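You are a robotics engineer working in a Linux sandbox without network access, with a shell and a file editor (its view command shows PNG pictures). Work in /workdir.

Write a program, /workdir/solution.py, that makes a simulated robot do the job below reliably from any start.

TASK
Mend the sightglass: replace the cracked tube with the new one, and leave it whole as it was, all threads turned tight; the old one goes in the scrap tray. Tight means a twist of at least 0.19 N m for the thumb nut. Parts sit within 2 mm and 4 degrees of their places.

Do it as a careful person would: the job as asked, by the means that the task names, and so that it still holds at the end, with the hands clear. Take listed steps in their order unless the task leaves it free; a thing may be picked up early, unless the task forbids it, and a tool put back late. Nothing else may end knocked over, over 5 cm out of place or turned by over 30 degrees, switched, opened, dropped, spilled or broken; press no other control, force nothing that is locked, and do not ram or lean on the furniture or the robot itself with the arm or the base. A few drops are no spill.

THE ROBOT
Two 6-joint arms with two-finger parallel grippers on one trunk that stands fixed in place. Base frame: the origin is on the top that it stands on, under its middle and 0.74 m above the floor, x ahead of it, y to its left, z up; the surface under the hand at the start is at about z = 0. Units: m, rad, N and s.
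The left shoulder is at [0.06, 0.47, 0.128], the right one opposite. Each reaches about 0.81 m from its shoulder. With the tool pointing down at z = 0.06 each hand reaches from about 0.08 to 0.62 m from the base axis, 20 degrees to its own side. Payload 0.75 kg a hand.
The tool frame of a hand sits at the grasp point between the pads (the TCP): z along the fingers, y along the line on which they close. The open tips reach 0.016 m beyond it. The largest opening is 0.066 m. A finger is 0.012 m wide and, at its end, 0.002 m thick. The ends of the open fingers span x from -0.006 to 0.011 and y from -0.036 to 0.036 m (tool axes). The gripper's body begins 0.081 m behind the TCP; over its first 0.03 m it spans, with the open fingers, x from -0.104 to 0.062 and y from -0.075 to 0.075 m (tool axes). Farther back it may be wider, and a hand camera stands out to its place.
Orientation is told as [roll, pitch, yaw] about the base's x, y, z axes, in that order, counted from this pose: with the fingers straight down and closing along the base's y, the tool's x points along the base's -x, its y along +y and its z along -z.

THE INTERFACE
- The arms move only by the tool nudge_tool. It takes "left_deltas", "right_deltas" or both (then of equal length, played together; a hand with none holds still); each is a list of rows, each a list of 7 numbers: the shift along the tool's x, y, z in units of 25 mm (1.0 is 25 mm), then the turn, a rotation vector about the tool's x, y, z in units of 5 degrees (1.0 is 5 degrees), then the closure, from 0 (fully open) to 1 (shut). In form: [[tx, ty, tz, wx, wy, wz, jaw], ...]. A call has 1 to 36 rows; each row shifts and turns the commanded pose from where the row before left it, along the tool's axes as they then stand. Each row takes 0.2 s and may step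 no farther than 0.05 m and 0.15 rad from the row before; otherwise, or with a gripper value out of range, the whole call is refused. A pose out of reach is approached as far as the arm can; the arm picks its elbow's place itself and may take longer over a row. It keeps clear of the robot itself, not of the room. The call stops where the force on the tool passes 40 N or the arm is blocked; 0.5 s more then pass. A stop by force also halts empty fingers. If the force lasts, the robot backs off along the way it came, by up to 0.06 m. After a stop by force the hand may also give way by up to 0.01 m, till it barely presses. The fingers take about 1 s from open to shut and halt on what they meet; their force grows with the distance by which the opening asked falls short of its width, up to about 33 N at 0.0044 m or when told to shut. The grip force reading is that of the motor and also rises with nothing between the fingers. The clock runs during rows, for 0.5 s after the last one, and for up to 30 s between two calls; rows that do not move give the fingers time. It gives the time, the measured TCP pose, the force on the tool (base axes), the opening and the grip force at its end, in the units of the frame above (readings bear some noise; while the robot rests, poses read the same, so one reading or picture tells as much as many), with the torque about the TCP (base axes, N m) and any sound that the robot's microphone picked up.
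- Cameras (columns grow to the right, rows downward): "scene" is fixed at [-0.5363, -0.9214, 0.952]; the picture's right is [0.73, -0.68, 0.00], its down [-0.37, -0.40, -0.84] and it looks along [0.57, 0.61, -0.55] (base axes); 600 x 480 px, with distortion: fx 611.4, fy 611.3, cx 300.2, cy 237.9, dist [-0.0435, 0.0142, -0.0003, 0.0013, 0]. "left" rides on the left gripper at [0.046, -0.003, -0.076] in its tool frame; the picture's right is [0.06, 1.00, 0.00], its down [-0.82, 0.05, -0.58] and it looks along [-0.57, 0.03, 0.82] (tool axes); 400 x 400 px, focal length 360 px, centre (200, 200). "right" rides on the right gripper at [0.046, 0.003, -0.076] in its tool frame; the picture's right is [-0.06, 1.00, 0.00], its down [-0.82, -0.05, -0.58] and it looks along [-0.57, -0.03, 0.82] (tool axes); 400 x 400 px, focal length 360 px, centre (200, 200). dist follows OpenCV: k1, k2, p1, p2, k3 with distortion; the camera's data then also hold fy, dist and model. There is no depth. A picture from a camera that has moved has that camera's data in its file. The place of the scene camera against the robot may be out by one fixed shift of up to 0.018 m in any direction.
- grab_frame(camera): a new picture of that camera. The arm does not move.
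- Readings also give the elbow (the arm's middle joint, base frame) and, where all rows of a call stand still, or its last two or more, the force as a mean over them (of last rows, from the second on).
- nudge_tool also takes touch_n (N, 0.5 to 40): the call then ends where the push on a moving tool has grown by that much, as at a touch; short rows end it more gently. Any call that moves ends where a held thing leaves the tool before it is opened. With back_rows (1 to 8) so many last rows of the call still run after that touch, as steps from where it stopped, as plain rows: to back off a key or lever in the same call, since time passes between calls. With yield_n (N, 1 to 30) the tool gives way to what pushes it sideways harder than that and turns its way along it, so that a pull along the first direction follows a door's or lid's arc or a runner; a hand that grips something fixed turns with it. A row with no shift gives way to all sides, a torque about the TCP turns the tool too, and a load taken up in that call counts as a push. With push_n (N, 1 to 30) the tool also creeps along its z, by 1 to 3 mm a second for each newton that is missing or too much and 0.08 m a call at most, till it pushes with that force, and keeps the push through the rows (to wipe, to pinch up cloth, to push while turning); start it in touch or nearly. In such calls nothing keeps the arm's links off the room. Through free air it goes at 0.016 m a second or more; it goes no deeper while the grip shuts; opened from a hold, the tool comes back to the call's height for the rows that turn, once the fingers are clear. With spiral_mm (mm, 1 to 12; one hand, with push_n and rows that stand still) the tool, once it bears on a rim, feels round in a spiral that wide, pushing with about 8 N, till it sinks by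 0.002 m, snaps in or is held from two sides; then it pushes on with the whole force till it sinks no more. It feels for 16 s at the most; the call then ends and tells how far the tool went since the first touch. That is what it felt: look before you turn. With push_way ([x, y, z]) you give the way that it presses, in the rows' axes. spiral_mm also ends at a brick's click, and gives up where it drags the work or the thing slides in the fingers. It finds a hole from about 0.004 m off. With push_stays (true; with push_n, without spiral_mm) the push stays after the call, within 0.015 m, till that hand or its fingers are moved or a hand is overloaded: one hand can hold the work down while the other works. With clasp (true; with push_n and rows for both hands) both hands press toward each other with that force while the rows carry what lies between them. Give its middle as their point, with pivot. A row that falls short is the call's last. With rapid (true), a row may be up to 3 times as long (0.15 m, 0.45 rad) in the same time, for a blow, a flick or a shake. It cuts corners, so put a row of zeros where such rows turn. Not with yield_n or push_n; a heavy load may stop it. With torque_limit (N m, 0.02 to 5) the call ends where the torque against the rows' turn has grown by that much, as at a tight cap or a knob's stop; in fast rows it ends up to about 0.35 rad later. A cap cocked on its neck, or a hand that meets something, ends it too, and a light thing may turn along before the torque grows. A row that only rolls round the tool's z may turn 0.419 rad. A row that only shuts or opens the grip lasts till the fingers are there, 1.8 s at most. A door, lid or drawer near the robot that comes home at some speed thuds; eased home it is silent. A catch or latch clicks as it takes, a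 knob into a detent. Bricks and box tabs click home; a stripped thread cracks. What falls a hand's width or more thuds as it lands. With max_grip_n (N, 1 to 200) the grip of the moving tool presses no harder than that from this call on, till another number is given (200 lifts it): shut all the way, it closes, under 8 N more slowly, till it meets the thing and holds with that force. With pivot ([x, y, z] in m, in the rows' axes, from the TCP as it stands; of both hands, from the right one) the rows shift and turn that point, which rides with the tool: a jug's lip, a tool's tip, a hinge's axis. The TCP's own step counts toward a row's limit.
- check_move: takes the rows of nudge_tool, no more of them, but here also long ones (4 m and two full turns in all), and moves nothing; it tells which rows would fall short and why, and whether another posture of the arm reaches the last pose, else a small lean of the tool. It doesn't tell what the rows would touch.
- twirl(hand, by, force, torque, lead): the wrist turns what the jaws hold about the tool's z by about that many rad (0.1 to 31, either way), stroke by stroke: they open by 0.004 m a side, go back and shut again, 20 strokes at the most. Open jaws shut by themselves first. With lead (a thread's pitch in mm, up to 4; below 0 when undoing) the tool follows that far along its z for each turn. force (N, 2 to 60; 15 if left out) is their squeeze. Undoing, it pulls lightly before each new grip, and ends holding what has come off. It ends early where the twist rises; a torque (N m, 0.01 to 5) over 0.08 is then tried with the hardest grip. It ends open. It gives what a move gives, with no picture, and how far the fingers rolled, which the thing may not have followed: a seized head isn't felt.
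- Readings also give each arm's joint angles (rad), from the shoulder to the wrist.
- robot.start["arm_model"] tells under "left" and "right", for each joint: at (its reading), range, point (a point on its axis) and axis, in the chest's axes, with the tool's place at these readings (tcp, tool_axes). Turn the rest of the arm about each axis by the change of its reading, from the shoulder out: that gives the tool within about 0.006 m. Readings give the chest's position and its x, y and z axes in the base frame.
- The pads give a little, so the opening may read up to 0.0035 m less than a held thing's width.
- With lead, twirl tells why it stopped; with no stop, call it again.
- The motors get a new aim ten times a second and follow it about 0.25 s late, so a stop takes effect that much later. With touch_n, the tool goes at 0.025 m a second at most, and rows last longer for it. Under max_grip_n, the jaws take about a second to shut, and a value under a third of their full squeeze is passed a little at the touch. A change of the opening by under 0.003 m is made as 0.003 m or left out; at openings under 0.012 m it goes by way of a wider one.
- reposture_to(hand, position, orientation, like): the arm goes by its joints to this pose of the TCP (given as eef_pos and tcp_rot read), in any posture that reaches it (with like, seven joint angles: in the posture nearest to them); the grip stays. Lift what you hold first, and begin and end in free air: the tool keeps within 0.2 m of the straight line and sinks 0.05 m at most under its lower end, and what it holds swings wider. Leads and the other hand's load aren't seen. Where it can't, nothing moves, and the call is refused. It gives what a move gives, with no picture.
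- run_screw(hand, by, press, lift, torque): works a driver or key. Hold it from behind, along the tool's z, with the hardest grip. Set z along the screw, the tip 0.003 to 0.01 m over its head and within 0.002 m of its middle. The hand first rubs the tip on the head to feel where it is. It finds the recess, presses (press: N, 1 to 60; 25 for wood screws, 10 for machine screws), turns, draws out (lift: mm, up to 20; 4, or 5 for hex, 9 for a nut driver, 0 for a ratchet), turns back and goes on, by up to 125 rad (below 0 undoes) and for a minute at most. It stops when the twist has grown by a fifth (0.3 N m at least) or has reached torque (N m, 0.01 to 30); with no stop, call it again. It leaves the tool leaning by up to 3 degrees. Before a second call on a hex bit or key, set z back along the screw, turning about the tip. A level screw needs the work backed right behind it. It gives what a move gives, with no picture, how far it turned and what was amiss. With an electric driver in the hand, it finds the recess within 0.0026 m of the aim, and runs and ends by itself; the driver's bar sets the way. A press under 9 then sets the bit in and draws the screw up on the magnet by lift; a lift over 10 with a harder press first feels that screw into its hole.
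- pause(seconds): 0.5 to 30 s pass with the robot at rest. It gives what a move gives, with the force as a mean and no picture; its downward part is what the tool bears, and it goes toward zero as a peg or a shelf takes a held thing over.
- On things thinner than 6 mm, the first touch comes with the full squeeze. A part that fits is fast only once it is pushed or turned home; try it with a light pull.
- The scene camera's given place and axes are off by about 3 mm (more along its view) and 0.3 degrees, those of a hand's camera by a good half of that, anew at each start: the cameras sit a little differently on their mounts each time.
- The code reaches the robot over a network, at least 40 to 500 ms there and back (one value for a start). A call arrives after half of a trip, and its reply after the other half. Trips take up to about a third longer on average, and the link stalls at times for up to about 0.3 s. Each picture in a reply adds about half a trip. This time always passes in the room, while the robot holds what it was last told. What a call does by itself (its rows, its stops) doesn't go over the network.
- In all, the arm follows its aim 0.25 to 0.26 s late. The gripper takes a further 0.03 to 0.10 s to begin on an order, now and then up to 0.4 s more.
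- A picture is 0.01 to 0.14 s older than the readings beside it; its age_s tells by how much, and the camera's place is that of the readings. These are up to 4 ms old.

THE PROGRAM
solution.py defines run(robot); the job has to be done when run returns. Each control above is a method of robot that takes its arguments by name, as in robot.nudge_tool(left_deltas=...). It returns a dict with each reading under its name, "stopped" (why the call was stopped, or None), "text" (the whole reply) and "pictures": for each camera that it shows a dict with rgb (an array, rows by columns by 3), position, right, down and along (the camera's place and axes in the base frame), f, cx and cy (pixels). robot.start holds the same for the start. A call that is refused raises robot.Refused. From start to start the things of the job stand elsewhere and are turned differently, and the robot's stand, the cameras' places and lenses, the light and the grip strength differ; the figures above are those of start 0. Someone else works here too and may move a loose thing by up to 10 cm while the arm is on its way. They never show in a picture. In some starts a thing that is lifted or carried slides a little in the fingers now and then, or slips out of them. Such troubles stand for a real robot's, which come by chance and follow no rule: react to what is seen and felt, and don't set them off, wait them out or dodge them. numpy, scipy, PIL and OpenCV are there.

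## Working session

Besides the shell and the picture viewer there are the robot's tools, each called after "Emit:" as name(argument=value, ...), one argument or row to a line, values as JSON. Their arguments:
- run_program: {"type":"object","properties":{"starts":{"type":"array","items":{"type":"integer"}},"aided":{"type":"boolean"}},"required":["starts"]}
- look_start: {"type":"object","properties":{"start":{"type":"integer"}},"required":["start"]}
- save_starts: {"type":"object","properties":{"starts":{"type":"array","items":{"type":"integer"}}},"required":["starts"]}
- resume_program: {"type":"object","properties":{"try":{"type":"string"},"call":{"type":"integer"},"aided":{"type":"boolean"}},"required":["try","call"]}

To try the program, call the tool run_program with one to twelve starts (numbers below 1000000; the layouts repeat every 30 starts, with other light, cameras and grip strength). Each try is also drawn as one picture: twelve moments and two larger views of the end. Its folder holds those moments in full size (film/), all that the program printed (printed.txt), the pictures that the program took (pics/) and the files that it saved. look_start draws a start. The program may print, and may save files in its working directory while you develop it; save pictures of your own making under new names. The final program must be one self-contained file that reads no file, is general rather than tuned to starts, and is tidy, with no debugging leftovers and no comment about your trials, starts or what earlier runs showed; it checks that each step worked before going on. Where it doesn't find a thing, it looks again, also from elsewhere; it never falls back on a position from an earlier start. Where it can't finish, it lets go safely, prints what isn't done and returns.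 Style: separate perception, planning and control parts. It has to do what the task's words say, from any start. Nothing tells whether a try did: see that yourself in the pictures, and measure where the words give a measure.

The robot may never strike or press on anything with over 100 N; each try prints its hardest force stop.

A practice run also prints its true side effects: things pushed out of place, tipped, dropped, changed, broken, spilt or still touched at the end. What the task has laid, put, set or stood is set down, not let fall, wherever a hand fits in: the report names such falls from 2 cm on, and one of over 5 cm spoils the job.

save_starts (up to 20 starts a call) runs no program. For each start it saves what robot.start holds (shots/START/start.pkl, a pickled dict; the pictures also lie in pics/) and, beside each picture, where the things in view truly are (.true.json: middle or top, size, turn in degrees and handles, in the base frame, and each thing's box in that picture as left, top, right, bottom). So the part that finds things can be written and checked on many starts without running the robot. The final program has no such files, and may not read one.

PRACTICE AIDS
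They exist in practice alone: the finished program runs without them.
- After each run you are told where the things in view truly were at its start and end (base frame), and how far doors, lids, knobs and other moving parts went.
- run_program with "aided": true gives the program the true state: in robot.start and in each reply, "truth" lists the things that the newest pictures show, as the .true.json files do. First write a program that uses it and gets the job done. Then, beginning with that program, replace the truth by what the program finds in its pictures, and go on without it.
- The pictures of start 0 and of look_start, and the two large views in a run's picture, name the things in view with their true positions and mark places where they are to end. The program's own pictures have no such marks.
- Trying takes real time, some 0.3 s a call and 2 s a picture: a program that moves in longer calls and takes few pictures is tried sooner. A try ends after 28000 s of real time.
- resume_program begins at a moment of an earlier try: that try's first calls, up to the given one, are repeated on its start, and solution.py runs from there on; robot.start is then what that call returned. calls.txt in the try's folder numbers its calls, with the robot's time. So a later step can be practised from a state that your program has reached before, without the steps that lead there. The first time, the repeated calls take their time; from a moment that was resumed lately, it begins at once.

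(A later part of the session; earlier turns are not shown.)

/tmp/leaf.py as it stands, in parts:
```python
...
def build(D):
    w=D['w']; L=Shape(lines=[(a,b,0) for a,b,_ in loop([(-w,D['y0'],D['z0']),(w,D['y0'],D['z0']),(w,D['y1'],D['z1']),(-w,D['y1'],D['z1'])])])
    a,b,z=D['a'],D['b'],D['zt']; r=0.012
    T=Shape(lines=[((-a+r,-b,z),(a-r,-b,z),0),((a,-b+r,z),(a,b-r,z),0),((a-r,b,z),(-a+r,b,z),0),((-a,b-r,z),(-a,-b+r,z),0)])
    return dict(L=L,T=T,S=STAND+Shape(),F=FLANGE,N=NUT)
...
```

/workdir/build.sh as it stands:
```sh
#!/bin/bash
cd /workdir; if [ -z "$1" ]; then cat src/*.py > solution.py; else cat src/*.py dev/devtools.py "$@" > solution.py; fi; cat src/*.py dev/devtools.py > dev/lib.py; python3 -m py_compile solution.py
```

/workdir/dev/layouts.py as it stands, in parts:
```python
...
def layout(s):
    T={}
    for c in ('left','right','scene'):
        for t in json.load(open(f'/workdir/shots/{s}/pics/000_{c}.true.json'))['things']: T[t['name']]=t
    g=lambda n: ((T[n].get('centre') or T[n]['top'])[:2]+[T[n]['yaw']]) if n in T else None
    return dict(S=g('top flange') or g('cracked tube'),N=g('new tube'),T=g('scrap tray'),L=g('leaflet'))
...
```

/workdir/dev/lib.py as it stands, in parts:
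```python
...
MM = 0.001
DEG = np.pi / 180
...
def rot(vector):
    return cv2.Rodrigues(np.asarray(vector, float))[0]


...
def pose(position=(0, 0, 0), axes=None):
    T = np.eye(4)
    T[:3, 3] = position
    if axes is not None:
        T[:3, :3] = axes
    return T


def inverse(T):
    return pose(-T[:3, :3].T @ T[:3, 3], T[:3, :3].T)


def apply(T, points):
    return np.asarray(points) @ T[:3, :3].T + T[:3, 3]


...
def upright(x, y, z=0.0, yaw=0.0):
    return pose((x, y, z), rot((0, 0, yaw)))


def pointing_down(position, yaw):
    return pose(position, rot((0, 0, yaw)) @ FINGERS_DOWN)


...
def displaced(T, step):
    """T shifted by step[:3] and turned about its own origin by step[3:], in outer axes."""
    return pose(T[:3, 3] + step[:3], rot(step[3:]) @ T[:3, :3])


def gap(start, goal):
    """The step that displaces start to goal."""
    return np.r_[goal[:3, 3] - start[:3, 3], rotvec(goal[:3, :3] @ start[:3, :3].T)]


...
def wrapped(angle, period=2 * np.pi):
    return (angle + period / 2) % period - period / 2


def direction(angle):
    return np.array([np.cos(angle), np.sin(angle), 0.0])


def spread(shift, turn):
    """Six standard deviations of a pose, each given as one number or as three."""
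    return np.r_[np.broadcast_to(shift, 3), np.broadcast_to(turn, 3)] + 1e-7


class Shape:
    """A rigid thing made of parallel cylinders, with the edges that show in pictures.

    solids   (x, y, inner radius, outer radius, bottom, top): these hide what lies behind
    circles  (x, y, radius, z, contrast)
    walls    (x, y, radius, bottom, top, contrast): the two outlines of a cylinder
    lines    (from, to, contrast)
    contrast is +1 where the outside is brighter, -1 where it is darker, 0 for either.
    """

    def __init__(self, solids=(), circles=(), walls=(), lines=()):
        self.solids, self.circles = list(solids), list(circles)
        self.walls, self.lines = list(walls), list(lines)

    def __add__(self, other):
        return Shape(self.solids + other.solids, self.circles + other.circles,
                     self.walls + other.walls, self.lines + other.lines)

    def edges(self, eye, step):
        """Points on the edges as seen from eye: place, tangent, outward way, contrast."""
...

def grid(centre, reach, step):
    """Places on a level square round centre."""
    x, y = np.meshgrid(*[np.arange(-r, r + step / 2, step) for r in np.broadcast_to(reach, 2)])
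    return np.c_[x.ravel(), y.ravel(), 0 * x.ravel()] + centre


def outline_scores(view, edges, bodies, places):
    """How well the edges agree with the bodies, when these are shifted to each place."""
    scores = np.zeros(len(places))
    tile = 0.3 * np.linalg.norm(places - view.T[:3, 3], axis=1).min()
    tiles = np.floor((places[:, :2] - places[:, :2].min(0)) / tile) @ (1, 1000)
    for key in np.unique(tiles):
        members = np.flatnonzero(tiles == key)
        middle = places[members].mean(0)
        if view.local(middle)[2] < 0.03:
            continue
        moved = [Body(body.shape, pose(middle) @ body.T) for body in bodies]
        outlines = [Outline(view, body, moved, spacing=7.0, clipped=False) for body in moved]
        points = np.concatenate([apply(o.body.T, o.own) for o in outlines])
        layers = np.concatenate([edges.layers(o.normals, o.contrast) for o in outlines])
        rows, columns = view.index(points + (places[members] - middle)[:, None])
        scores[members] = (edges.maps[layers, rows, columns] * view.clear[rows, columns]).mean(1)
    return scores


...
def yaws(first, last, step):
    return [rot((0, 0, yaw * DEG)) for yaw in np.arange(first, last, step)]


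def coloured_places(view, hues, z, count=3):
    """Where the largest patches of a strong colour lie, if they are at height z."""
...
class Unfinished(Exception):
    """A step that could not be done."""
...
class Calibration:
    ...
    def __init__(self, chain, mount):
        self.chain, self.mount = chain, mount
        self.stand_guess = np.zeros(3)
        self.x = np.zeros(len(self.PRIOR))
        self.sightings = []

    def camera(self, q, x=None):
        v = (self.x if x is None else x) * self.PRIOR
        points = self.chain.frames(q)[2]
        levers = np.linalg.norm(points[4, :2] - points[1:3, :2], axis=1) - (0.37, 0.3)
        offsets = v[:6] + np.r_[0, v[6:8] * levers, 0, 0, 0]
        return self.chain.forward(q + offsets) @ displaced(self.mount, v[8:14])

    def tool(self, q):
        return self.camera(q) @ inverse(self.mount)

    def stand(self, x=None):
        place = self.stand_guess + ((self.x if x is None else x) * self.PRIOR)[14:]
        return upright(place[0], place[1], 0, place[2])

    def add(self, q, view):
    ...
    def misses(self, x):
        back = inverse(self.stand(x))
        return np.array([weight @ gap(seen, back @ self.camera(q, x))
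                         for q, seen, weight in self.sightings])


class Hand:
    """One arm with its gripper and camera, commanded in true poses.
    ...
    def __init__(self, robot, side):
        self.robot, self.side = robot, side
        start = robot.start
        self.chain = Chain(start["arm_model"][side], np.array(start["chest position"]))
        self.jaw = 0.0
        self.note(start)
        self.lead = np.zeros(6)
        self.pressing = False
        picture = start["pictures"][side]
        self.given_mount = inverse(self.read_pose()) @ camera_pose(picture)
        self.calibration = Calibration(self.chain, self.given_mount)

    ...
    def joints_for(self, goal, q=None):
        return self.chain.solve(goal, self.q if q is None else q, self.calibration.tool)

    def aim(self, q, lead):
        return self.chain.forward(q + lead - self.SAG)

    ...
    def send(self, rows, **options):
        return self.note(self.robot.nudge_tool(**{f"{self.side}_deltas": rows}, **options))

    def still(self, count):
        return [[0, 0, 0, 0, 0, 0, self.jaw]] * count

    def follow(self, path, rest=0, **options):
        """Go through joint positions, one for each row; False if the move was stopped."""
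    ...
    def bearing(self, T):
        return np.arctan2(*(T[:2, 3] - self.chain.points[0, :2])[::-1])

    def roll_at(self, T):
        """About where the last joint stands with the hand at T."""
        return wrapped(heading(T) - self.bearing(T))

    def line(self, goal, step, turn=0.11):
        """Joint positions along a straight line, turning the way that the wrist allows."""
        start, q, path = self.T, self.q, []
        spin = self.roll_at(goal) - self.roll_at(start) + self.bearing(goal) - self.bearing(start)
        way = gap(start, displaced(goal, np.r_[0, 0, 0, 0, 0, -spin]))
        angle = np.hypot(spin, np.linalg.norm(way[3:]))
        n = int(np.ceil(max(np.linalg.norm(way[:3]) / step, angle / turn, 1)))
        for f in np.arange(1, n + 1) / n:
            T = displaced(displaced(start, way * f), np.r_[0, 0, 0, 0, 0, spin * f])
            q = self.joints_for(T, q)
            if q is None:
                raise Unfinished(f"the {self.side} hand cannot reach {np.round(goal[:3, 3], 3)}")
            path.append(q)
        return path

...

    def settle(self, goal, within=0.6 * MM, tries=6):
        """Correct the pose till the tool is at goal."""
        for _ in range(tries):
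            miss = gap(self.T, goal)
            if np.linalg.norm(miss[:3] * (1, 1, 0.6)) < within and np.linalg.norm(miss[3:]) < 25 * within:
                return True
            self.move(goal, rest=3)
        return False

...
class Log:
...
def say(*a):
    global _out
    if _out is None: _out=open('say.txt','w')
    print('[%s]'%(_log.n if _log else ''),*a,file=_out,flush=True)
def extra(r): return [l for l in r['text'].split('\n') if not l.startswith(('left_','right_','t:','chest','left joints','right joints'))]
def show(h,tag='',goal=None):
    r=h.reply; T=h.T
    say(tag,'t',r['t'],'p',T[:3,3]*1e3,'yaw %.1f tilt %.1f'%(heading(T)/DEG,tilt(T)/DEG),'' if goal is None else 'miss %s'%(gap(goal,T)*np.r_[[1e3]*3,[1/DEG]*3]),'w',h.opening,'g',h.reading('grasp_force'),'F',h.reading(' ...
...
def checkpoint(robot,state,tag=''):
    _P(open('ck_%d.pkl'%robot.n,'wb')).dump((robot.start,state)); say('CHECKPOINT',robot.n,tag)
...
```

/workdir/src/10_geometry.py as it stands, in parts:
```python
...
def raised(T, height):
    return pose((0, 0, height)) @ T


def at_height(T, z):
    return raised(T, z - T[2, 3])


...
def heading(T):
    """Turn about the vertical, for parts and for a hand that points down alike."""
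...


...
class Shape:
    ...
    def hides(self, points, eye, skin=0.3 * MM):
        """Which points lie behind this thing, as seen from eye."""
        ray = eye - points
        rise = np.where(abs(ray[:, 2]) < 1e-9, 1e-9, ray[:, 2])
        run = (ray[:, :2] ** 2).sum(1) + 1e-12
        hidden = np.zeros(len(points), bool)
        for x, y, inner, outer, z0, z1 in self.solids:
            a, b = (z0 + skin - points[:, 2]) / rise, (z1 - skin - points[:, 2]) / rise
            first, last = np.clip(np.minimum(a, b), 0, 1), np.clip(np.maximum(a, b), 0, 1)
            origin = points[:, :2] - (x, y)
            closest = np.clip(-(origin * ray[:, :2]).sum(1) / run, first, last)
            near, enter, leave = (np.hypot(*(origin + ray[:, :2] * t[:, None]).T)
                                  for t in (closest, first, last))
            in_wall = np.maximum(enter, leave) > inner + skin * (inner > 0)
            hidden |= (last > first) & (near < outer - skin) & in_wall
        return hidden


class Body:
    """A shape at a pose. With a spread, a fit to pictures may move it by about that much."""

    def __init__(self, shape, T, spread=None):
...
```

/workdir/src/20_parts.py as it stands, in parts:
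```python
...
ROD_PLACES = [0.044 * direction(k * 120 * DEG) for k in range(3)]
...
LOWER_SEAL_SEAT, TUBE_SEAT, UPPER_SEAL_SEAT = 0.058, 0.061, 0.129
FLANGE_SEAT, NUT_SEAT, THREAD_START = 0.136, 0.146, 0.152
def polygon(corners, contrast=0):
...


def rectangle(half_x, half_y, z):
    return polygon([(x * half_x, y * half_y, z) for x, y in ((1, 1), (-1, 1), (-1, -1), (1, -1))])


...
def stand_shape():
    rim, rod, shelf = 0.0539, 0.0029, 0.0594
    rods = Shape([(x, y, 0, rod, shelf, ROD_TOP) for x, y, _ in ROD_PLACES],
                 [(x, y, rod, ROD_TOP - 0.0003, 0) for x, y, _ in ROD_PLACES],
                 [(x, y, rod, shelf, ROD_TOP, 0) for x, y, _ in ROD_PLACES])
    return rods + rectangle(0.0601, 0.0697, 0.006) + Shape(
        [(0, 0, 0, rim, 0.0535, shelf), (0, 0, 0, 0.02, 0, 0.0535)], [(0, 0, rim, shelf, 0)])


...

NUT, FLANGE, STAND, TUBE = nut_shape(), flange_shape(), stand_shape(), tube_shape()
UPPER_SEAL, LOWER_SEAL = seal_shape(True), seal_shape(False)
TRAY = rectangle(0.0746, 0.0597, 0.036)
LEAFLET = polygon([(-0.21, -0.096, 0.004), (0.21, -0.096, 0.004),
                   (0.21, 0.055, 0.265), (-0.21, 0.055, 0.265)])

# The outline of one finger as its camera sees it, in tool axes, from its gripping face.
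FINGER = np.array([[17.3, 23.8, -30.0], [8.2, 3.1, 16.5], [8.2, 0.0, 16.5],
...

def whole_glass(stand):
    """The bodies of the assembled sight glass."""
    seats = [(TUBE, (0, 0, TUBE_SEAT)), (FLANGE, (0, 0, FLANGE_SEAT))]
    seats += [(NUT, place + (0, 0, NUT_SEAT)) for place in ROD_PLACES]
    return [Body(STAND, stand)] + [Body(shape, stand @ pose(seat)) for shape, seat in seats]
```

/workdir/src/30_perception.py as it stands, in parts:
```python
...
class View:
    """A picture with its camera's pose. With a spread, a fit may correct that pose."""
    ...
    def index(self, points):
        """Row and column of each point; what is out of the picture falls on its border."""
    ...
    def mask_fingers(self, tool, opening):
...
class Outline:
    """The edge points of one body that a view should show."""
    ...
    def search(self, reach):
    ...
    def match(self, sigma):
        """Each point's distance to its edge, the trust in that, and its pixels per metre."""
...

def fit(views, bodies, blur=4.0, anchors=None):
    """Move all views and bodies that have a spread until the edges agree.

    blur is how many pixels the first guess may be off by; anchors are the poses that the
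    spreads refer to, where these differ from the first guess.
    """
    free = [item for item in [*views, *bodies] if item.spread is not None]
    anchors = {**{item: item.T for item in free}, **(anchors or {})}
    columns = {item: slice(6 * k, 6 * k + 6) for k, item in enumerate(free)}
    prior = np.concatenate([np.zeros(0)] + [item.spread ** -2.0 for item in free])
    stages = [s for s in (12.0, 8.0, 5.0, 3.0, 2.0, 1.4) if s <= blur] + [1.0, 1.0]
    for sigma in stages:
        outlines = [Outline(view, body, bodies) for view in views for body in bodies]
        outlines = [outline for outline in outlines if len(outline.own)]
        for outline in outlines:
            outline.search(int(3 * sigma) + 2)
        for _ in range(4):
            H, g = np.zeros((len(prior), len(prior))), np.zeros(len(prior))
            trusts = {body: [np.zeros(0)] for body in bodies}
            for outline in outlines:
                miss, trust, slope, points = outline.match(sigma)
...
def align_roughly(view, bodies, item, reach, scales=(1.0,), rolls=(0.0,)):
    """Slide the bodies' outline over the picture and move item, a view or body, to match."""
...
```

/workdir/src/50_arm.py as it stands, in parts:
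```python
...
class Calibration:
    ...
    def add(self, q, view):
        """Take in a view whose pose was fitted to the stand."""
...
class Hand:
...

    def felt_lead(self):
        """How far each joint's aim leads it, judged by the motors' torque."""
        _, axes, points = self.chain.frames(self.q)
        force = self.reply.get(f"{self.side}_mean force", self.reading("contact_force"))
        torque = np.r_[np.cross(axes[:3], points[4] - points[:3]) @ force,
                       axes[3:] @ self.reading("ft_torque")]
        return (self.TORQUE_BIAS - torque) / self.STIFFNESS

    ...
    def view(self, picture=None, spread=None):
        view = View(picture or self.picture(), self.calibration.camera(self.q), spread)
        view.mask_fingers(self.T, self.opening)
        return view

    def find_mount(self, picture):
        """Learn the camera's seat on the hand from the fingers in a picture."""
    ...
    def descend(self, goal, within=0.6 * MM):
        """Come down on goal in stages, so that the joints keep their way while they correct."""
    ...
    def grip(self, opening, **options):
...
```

```bash
cd /workdir && python3 - <<'E'
p='/workdir/src/10_geometry.py'; s=open(p).read()
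s=s.replace('''    lines    (from, to, contrast)
''','''    lines    (from, to, contrast)
    blocks   (outward normals, offsets) of convex lumps that only count for clearance
''')
s=s.replace('''lines=()):
        self.solids, self.circles = list(solids), list(circles)
        self.walls, self.lines = list(walls), list(lines)
''','''lines=(), blocks=()):
        self.solids, self.circles, self.walls = list(solids), list(circles), list(walls)
        self.lines, self.blocks = list(lines), list(blocks)
''')
s=s.replace('''self.lines + other.lines)
''','''self.lines + other.lines,
                     self.blocks + other.blocks)

    def distance(self, points):
        """How far each point is from the thing, with its bores counted as filled."""
        x, y, z = np.asarray(points).T
        gaps = [np.maximum(np.hypot(x - cx, y - cy) - outer, np.maximum(z0 - z, z - z1))
                for cx, cy, _, outer, z0, z1 in self.solids]
        gaps += [(points @ normals.T - offsets).max(1) for normals, offsets in self.blocks]
        return np.min(gaps, axis=0)

    def hull(self):
        """Points round the rims of the solids."""
        ring = np.array([direction(a) for a in np.arange(0, 360, 15) * DEG])
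        return np.concatenate([ring * outer + (x, y, z) for x, y, _, outer, *ends in self.solids
                               for z in ends])
''')
open(p,'w').write(s)

p='/workdir/src/20_parts.py'; s=open(p).read()
s=s.replace('''def rectangle(half_x, half_y, z):
    return polygon([(x * half_x, y * half_y, z) for x, y in ((1, 1), (-1, 1), (-1, -1), (1, -1))])
''','''def box(half_x, half_y, top):
    corners = [(x * half_x, y * half_y, top) for x, y in ((1, 1), (-1, 1), (-1, -1), (1, -1))]
    block = np.r_[np.eye(3), -np.eye(3)[:2]], np.array([half_x, half_y, top, half_x, half_y])
    return polygon(corners) + Shape(blocks=[block])
''')
s=s.replace('rods + rectangle(','rods + box(')
s=s.replace('''NUT, FLANGE, STAND, TUBE =''','''def leaflet_shape():
    half, front, ridge, top = 0.21, -0.096, 0.055, 0.265
    face = np.array([0, -top, ridge - front]) / np.hypot(top, ridge - front)
    normals = np.array([face, (1, 0, 0), (-1, 0, 0), (0, 1, 0), (0, 0, 1)])
    corners = [(-half, front, 0.004), (half, front, 0.004), (half, ridge, top), (-half, ridge, top)]
    offsets = np.array([face @ corners[0], half, half, -front, top])
    return polygon(corners) + Shape(blocks=[(normals, offsets)])


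NUT, FLANGE, STAND, TUBE =''')
a=s.index('TRAY = rect'); b=s.index('# The outline of one finger')
s=s[:a]+'''TRAY, LEAFLET = box(0.0746, 0.0597, 0.036), leaflet_shape()
MAST = Shape([(0, 0, 0, 0.047, 0, 0.05), (0, 0, 0, 0.033, 0, 0.11)]
             + [(0.023 - z / 3, 0, 0, 0.025, z, z + 0.05) for z in np.arange(0.11, 0.5, 0.05)])
ARM_BASE = Shape([(0, 0, 0, 0.10, 0, 0.02), (0, 0, 0, 0.062, 0, 0.18)])

'''+s[b:]
a=s.index('def whole_glass')
s=s[:a]+'''def hand_hull(opening):
    """Points on the fingers and under the gripper's body, in tool axes."""
    tip, root = np.array([[8.2, 3.1, 16.5], [-1.5, 3.1, 16.5]]), np.array([[22, 42, -81], [-30, 42, -81]])
    finger = np.linspace(tip, root, 12).reshape(-1, 3) * MM + (0, opening / 2, 0)
    return np.concatenate([finger, finger * (1, -1, 1),
                           grid((-0.021, 0, -0.081), (0.083, 0.075), 0.015),
                           grid((-0.025, 0, -0.115), (0.105, 0.075), 0.03)])


class Part(Body):
    """A thing that the hands handle, with the way it is gripped.

    The TCP stands height above its foot and offset from its axis, in tool axes. The jaws
    come down with the given opening and read width when they hold it.
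    """

    GRIPS = {NUT: (0.039, (0, 0, 0), 0.036, 0.0245),
             FLANGE: (0.036, (0, 0, 0), 0.066, 0.0483),
             TUBE: (0.075, (0, 0, 0), 0.058, 0.0427),
             UPPER_SEAL: (0.0225, (-0.0033, 0.0215, 0), 0.022, 0.007),
             LOWER_SEAL: (0.0215, (-0.0033, 0.0235, 0), 0.014, 0.0025)}

    def __init__(self, name, shape, T):
        super().__init__(shape, T)
        self.name = name
        self.height, self.offset, self.opening, self.width = self.GRIPS[shape]
        self.hold = None

    def grip_pose(self, yaw, T=None):
        """The tool's pose for gripping the part where it is, or where it would be at T."""
        middle = apply(self.T if T is None else T, (0, 0, self.height))
        return pointing_down(middle, yaw) @ pose(self.offset)


'''+s[a:]
open(p,'w').write(s)

p='/workdir/src/35_finding.py'; s=open(p).read()
a=s.index('def grid('); b=s.index('def outline_scores')
g=s[a:b]; s=s[:a]+s[b:]; open(p,'w').write(s)
p='/workdir/src/10_geometry.py'; s=open(p).read()
s=s.replace('def spread(',g+'def spread('); open(p,'w').write(s)

p='/workdir/src/30_perception.py'; s=open(p).read()
s=s.replace('def fit(views, bodies, blur=4.0, anchors=None):','def fit(views, bodies, blur=4.0, anchors=None, screens=()):')
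s=s.replace('''where these differ from the first guess.
''','''where these differ from the first guess; screens only hide edges.
''')
s=s.replace('''outlines = [Outline(view, body, bodies) for view in views for body in bodies]''','''outlines = [Outline(view, body, [*bodies, *screens]) for view in views for body in bodies]''')
open(p,'w').write(s)

p='/workdir/src/50_arm.py'; s=open(p).read()
s=s.replace('''        self.stand_guess = np.zeros(3)
''','''        self.stand_guess = np.zeros(3)
        self.anchor = None
''')
s=s.replace('''    def camera(self, q, x=None):
        v = (self.x if x is None else x) * self.PRIOR
''','''    def own_camera(self, q, x):
        v = x * self.PRIOR
''')
s=s.replace('''    def tool(self, q):''','''    def camera(self, q):
        """The camera's pose; with an anchor, in the frame in which the stand is there."""
        T = self.own_camera(q, self.x)
        return T if self.anchor is None else self.anchor @ inverse(self.own_stand(self.x)) @ T

    def tool(self, q):''')
s=s.replace('''    def stand(self, x=None):
        place = self.stand_guess + ((self.x if x is None else x) * self.PRIOR)[14:]
        return upright(place[0], place[1], 0, place[2])
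''','''    def own_stand(self, x):
        place = self.stand_guess + (x * self.PRIOR)[14:]
        return upright(place[0], place[1], 0, place[2])

    def stand(self):
        return self.own_stand(self.x) if self.anchor is None else self.anchor
''')
s=s.replace("back = inverse(self.stand(x))","back = inverse(self.own_stand(x))").replace("back @ self.camera(q, x))","back @ self.own_camera(q, x))")
a=s.index('    def line(self'); b=s.index('    def settle(')
s=s[:a]+'''    def stations(self, start, goal, step, turn=0.11):
        """Poses from start to goal, round the arm's base and the way that the wrist can turn."""
        base = self.chain.points[0] * (1, 1, 0)
        swing = wrapped(self.bearing(goal) - self.bearing(start))
        spin = self.roll_at(goal) - self.roll_at(start)
        swung = pose(base, rot((0, 0, -swing))) @ pose(-base) @ goal
        way = gap(start, displaced(swung, np.r_[0, 0, 0, 0, 0, -spin]))
        length = np.hypot(np.linalg.norm(way[:3]), swing * np.linalg.norm((start[:3, 3] - base)[:2]))
        n = int(np.ceil(max(length / step, np.hypot(spin + swing, np.linalg.norm(way[3:])) / turn, 1)))
        return [pose(base, rot((0, 0, swing * f))) @ pose(-base)
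                @ displaced(displaced(start, way * f), np.r_[0, 0, 0, 0, 0, spin * f])
                for f in np.arange(1, n + 1) / n]

    def through(self, goals, step=0.025, **options):
        start, q, path = self.T, self.q, []
        for goal in goals:
            for T in self.stations(start, goal, step):
                q = self.joints_for(T, q)
                if q is None:
                    raise Unfinished(f"the {self.side} hand cannot reach {np.round(T[:3, 3], 3)}")
                path.append(q)
            start = goal
        return self.follow(path, **options)

    def move(self, goal, step=0.025, **options):
        return self.through([goal], step, **options)

    def reaches(self, T):
        """Whether the tool can stand at T with some room to spare in every joint."""
        seed = np.r_[-self.bearing(T), 0.0, 1.5, 0.0, 1.64, self.roll_at(T)]
        q = self.joints_for(T, seed)
        return q is not None and np.all(np.minimum(q - self.chain.low, self.chain.high - q) > 0.1)

    def relax(self):
        """Take the aim back to where the arm is, so that it presses on nothing."""
        lead = self.lead if self.pressing else np.clip(self.lead, -self.BAND, self.BAND)
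        self.lead, self.pressing = np.zeros(6), False
        self.send(self.rows([self.aim(self.q, lead), self.aim(self.q, self.lead)]))

    def roll(self, angle, step=0.415, rest=0, **options):
        """Turn the last joint to angle; False if the turn was stopped."""
        by = angle - self.q[5] - self.lead[5] * self.pressing
        n = int(np.ceil(abs(by) / step))
        rows = [[0, 0, 0, 0, 0, float(-by / n / (5 * DEG)), self.jaw]] * n
        return not self.send(self.still(1) + rows + self.still(rest), **options)["stopped"]

'''+s[b:]
s=s.replace('''        self.pressing = False
        picture''','''        self.pressing = False
        self.load = None
        picture''')
open(p,'w').write(s)
E
python3 - <<'E'
import pickle,numpy as np,sys
sys.path.insert(0,'/workdir/dev')
import subprocess; subprocess.run(['/workdir/build.sh','/dev/null'])
from lib import *
st=pickle.load(open('/workdir/shots/2/start.pkl','rb'))
class R: start=st
for side in ('left','right'):
    h=Hand(R,side); print(h.q,h.bearing(h.T),h.roll_at(h.T),h.chain.low,h.chain.high)
    for r in (.12,.2,.3,.4,.5,.55,.57):
        T=pointing_down(h.chain.points[0]*(1,1,0)+r*direction(-1)+(0,0,.08),-0.5); seed=np.r_[1,0,1.5,0,1.64,h.roll_at(T)]
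        print(r,h.joints_for(T,seed),h.reaches(T))
E
```

```text
[ 0.64 -0.09  1.22 -0.    2.02  0.64] -0.6402735815594935 0.642258686215138 [-3.05 -1.82  0.03 -3.05 -1.83 -3.05] [3.05 1.22 3.11 3.05 2.2  3.05]
0.12 [ 1.   -0.74  2.69  0.    1.2   0.5 ] True
0.2 [ 1.   -0.4   2.48  0.    1.06  0.5 ] True
0.3 [ 1.   -0.06  2.16  0.    1.04  0.5 ] True
0.4 [1.   0.24 1.77 0.   1.14 0.5 ] True
0.5 [1.   0.56 1.26 0.   1.33 0.5 ] True
0.55 [1.   0.77 0.88 0.   1.49 0.5 ] True
0.57 [1.   0.89 0.66 0.   1.6  0.5 ] True
[ 0.   -0.34  1.58 -0.    1.9  -0.  ] 0.00041673073105066215 0.003597175667742203 [-3.05 -1.82  0.03 -3.05 -1.83 -3.05] [3.05 1.22 3.11 3.05 2.2  3.05]
0.12 [-1.   -0.74  2.69 -0.    1.2  -0.5 ] True
0.2 [-1.   -0.4   2.48 -0.    1.06 -0.5 ] True
0.3 [-1.   -0.06  2.16 -0.    1.04 -0.5 ] True
0.4 [-1.    0.24  1.77 -0.    1.14 -0.5 ] True
0.5 [-1.    0.56  1.26 -0.    1.33 -0.5 ] True
0.55 [-1.    0.77  0.88 -0.    1.49 -0.5 ] True
0.57 [-1.    0.89  0.66 -0.    1.6  -0.5 ] True
```

```bash
cd /workdir && python3 - <<'E'
p='/workdir/src/10_geometry.py'; s=open(p).read()
s=s.replace('''    blocks   (outward normals, offsets) of convex lumps that only count for clearance
''','''    blocks   (outward normals, offsets): convex lumps, which do so too
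''')
s=s.replace('''            hidden |= (last > first) & (near < outer - skin) & in_wall
''','''            hidden |= (last > first) & (near < outer - skin) & in_wall
        for normals, offsets in self.blocks:
            outside, closing = points @ normals.T - offsets + skin, -ray @ normals.T
            crossing = outside / np.where(abs(closing) < 1e-9, 1e-9, closing)
            first = np.where(closing >= 0, crossing, 0).max(1)
            hidden |= np.where(closing < 0, crossing, 1).min(1) > np.maximum(first, 0)
''')
open(p,'w').write(s)
p='/workdir/src/20_parts.py'; s=open(p).read()
a=s.index('    tip, root = np.array'); b=s.index('    return np.concatenate([finger')
s=s[:a]+'''    tip, root = np.linspace((8, 3, 16), (-2, 3, 16), 5), np.linspace((25, 45, -81), (-36, 45, -81), 5)
    finger = np.linspace(tip, root, 12).reshape(-1, 3) * MM + (0, opening / 2, 0)
'''+s[b:]
a=s.index('def whole_glass')
s=s[:a]+'''class Glass:
    """The sight glass with each of its parts in its seat."""

    def __init__(self, stand):
        self.stand = Body(STAND, stand)
        self.lower_seal = Part("lower seal", LOWER_SEAL, raised(stand, LOWER_SEAL_SEAT))
        self.tube = Part("cracked tube", TUBE, raised(stand, TUBE_SEAT))
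        self.upper_seal = Part("upper seal", UPPER_SEAL, raised(stand, UPPER_SEAL_SEAT))
        self.flange = Part("top flange", FLANGE, raised(stand, FLANGE_SEAT))
        self.nuts = [Part("thumb nut", NUT, self.on_rod(k, NUT_SEAT)) for k in range(3)]
        self.rod_yaws = heading(stand) + np.arange(3) * 120 * DEG

    def on_rod(self, k, z):
        return self.stand.T @ pose(ROD_PLACES[k] + (0, 0, z))

    def bodies(self):
        return [self.stand, self.lower_seal, self.tube, self.upper_seal, self.flange, *self.nuts]
'''
open(p,'w').write(s)
p='/workdir/src/50_arm.py'; s=open(p).read()
s=s.replace('''    def felt_lead(self):''','''    def hull(self):
        """Points on the hand and on what it holds, in tool axes."""
        points = hand_hull(self.opening)
        return np.r_[points, apply(self.load.hold, self.load.shape.hull())] if self.load else points

    def felt_lead(self):''')
s=s.replace('''        view.mask_fingers(self.T, self.opening)
''','''        view.mask_fingers(self.T, self.opening)
        if self.load:
            self.load.T = self.T @ self.load.hold
''')
open(p,'w').write(s)
E
cat > src/40_planning.py <<'E'


# --------------------------------------------------------------------------------------
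# Planning: room for the hands, routes, grips and places to put things
# --------------------------------------------------------------------------------------

ANY_YAW = np.arange(0, 360, 15) * DEG


class Unfinished(Exception):
    """A step that could not be done."""


class Bench:
    """What stands where."""

    def __init__(self, hands):
        self.things = [Body(MAST, np.eye(4))]
        self.things += [Body(ARM_BASE, upright(*hand.chain.points[0, :2])) for hand in hands]
        self.bare = None

    def without(self, *things):
        return [thing for thing in self.things if thing not in things]

    def clearance(self, points, *ignored):
        return min(thing.shape.distance(apply(inverse(thing.T), points)).min()
                   for thing in self.without(*ignored))


def route(bench, hand, goal):
    """Poses that lead to goal over all that is in the way, and no higher than they must."""
    hull = hand.hull()
    stations = [hand.T, *hand.stations(hand.T, at_height(goal, hand.T[2, 3]), 0.02)]
    needs = []
    for T in stations:
        z = 0.095 + (T[2, 3] - apply(T, hull)[:, 2].min())
        while z < 0.33 and bench.clearance(apply(at_height(T, z), hull), hand.load) < 0.014:
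            z += 0.006
        needs.append(z)
    needs = ndimage.maximum_filter1d(needs, 3)
    needs[[0, -1]] = np.maximum(needs[[0, -1]], (hand.T[2, 3], goal[2, 3]))
    heights = np.minimum(np.maximum.accumulate(needs), np.maximum.accumulate(needs[::-1])[::-1])
    apart = np.abs(np.subtract.outer(*[np.arange(len(needs))] * 2))
    heights = (heights - 0.015 * apart).max(1)
    return [at_height(T, z) for T, z in zip(stations, heights)] + [goal]


def best_pose(bench, hand, poses, hull, *ignored, room=0.025):
    """Of these poses the one that leaves the hand enough room and needs the least roll."""
    def merit(T):
        clearance = min(bench.clearance(apply(T, hull), *ignored), room)
        return clearance - 0.002 * abs(hand.roll_at(T) - hand.q[5])

    for T in sorted(poses, key=merit, reverse=True):
        if abs(hand.roll_at(T)) < 2.8 and hand.reaches(T) and hand.reaches(raised(T, 0.07)):
            return T
    return None
E
cat > src/70_job.py <<'E'


# --------------------------------------------------------------------------------------
# The job
# --------------------------------------------------------------------------------------

class Job:
    def __init__(self, robot):
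        self.robot = robot
        self.left, self.right = Hand(robot, "left"), Hand(robot, "right")
        self.bench = Bench([self.left, self.right])
        self.glass = None

    def scene(self):
        return View(self.robot.grab_frame(camera="scene")["pictures"]["scene"])

    def travel(self, hand, goal, **options):
        if not hand.through(route(self.bench, hand, goal), **options):
            raise Unfinished(f"the {hand.side} hand was stopped on its way")

    def withdraw(self, hand):
        goal = pointing_down(hand.chain.points[0] * (1, 1, 0) + (0.17, 0, 0.33), 0)
        self.travel(hand, goal)

    def calibrate(self, hand, glass, looks):
        calibration = hand.calibration
        stand = glass.stand.T
        calibration.stand_guess = np.r_[stand[:2, 3], heading(stand)]
        hand.find_mount(self.robot.start["pictures"][hand.side])
        bearing = hand.bearing(stand)
        for turn, z, back in looks:
            stand, first = calibration.stand(), not calibration.sightings
            yaw = bearing + turn
            self.travel(hand, pointing_down(stand[:3, 3] + (0, 0, z) - back * direction(yaw), yaw), rest=2)
            view = hand.view(spread=spread(0.015, 4 * DEG) if first else spread(0.004, 1.5 * DEG))
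            bodies, expected = Glass(stand).bodies(), view.T
            if first:
                align_roughly(view, bodies, view, 90, np.linspace(0.88, 1.12, 7), np.linspace(-0.12, 0.12, 7))
            else:
                align_roughly(view, bodies, view, 20)
            fit([view], bodies, 5.0, {view: expected})
            calibration.add(hand.q, view)

    def survey(self):
        scene = View(self.robot.start["pictures"]["scene"])
        places = np.concatenate([grid(p, 0.05, 0.004) for p in coloured_places(scene, (18, 48), 0.1)])
        stand = search([scene], lambda T: Glass(T).bodies(), places, yaws(0, 360, 10))[0][1]
        leaflet = search([scene], lambda T: [Body(LEAFLET, T)], grid((0.45, 0.2, 0), (0.2, 0.4), 0.008),
                         yaws(-150, -29, 4), blur=2.0)[0][1]
        self.leaflet = Body(LEAFLET, leaflet)
        self.bench.things.append(self.leaflet)
        if self.right.T[1, 3] > -0.35:
            self.withdraw(self.right)
        self.calibrate(self.left, Glass(stand), [(0.6, .29, .05), (1.4, .25, .035), (0.6, .22, .02), (-0.3, .27, .045), (-1.2, .24, .03), (0, .215, 0.015)])
        self.left.calibration.anchor = self.left.calibration.stand()
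        self.glass = Glass(self.left.calibration.anchor)
        self.bench.things += self.glass.bodies()
        self.scene()
        base = self.left.chain.points[0] * (1, 1, 0)
        for bearing in np.array([-125, -70, -15]) * DEG:
            self.travel(self.left, pointing_down(base + 0.13 * direction(bearing) + (0, 0, 0.31), bearing), rest=2)
            self.left.view()
        self.scene()
E
cat > dev/trace.py <<'E'

# ---- tracing wrappers (dev only)
_fit=fit; _nfit=[0]; SAVE=True
def fit(views,bodies,blur=4.0,anchors=None,screens=()):
    before={i:(anchors or {}).get(i,i.T) for i in [*views,*bodies] if i.spread is not None}
    _fit(views,bodies,blur,anchors,screens)
    if _log is None: return
    import inspect
    say('  fit',inspect.stack()[1].function,' '.join('%s:%.2f/%d'%(getattr(b,'name','b')[:7].replace(' ','_'),b.support,b.points) for b in bodies if b.points),*[('view' if isinstance(i,View) else 'body')+str(gap(T,i.T)*np.r_[[1e3]*3,[1/DEG]*3]) for i,T in before.items()])
    if SAVE:
        _nfit[0]+=1; os.makedirs('fits',exist_ok=True)
        im=cv2.resize(views[0].rgb,None,fx=1.25,fy=1.25,interpolation=cv2.INTER_CUBIC); im=(255*(im/255.)**0.7).astype(np.uint8)
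        for b in bodies:
            o=Outline(views[0],b,[*bodies,*screens])
            if not len(o.own): continue
            o.search(5)
            for u,k in zip(o.pixels,o.match(1.0)[1]): cv2.circle(im,tuple(np.round((u+.5)*1.25-.5).astype(int).tolist()),1,(0,255,0) if k>.5 else (255,0,0),-1)
        cv2.putText(im,'%d %s'%(_log.n,inspect.stack()[1].function),(5,15),0,0.5,(255,255,0))
        cv2.imwrite('fits/%04d_%03d.jpg'%(_log.n,_nfit[0]),im[...,::-1])
_send=Hand.send
def _traced_send(self,rows,**o):
    r=_send(self,rows,**o)
    e=[x for x in extra(r) if x.strip() and not x.startswith('stopped in row')]
    if e or (r['stopped'] and 'torque grew' not in r['stopped']): say('  !!',r['stopped'] or '',e)
    return r
Hand.send=_traced_send
E
cat > dev/exp8.py <<'E'
def run(robot):
    global _log
    robot=_log=Log(robot); job=Job(robot); job.survey(); say('S',job.glass.stand.T[:3,3]*1e3,heading(job.glass.stand.T)/DEG,'t',robot.t); checkpoint(robot,job)
    h=job.left; N=[t for t in robot.truth if t['name']=='new tube']
    import json
    s=int(os.getcwd().split('start')[-1])%30
    sys.path.insert(0,'/workdir/dev'); from layouts import layout; l=layout(s)
    tube=Part('new tube',TUBE,upright(*(np.array(l['N'][:2])+job.glass.stand.T[:2,3]-l['S'][:2]))); job.bench.things.append(tube)
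    G=best_pose(job.bench,h,[tube.grip_pose(y) for y in ANY_YAW],hand_hull(tube.opening),tube); say('G',heading(G)/DEG,job.bench.clearance(apply(G,hand_hull(tube.opening)),tube))
    job.travel(h,raised(G,0.06),rest=2); h.view(); show(h,'hover',raised(G,0.06))
    h.descend(G); show(h,'down',G); h.view(); h.grip(0); h.view();  h.move(raised(G,0.03),rest=2); h.view(); checkpoint(robot,job)
E
./build.sh dev/trace.py dev/exp8.py
```

```text
(no output)
```

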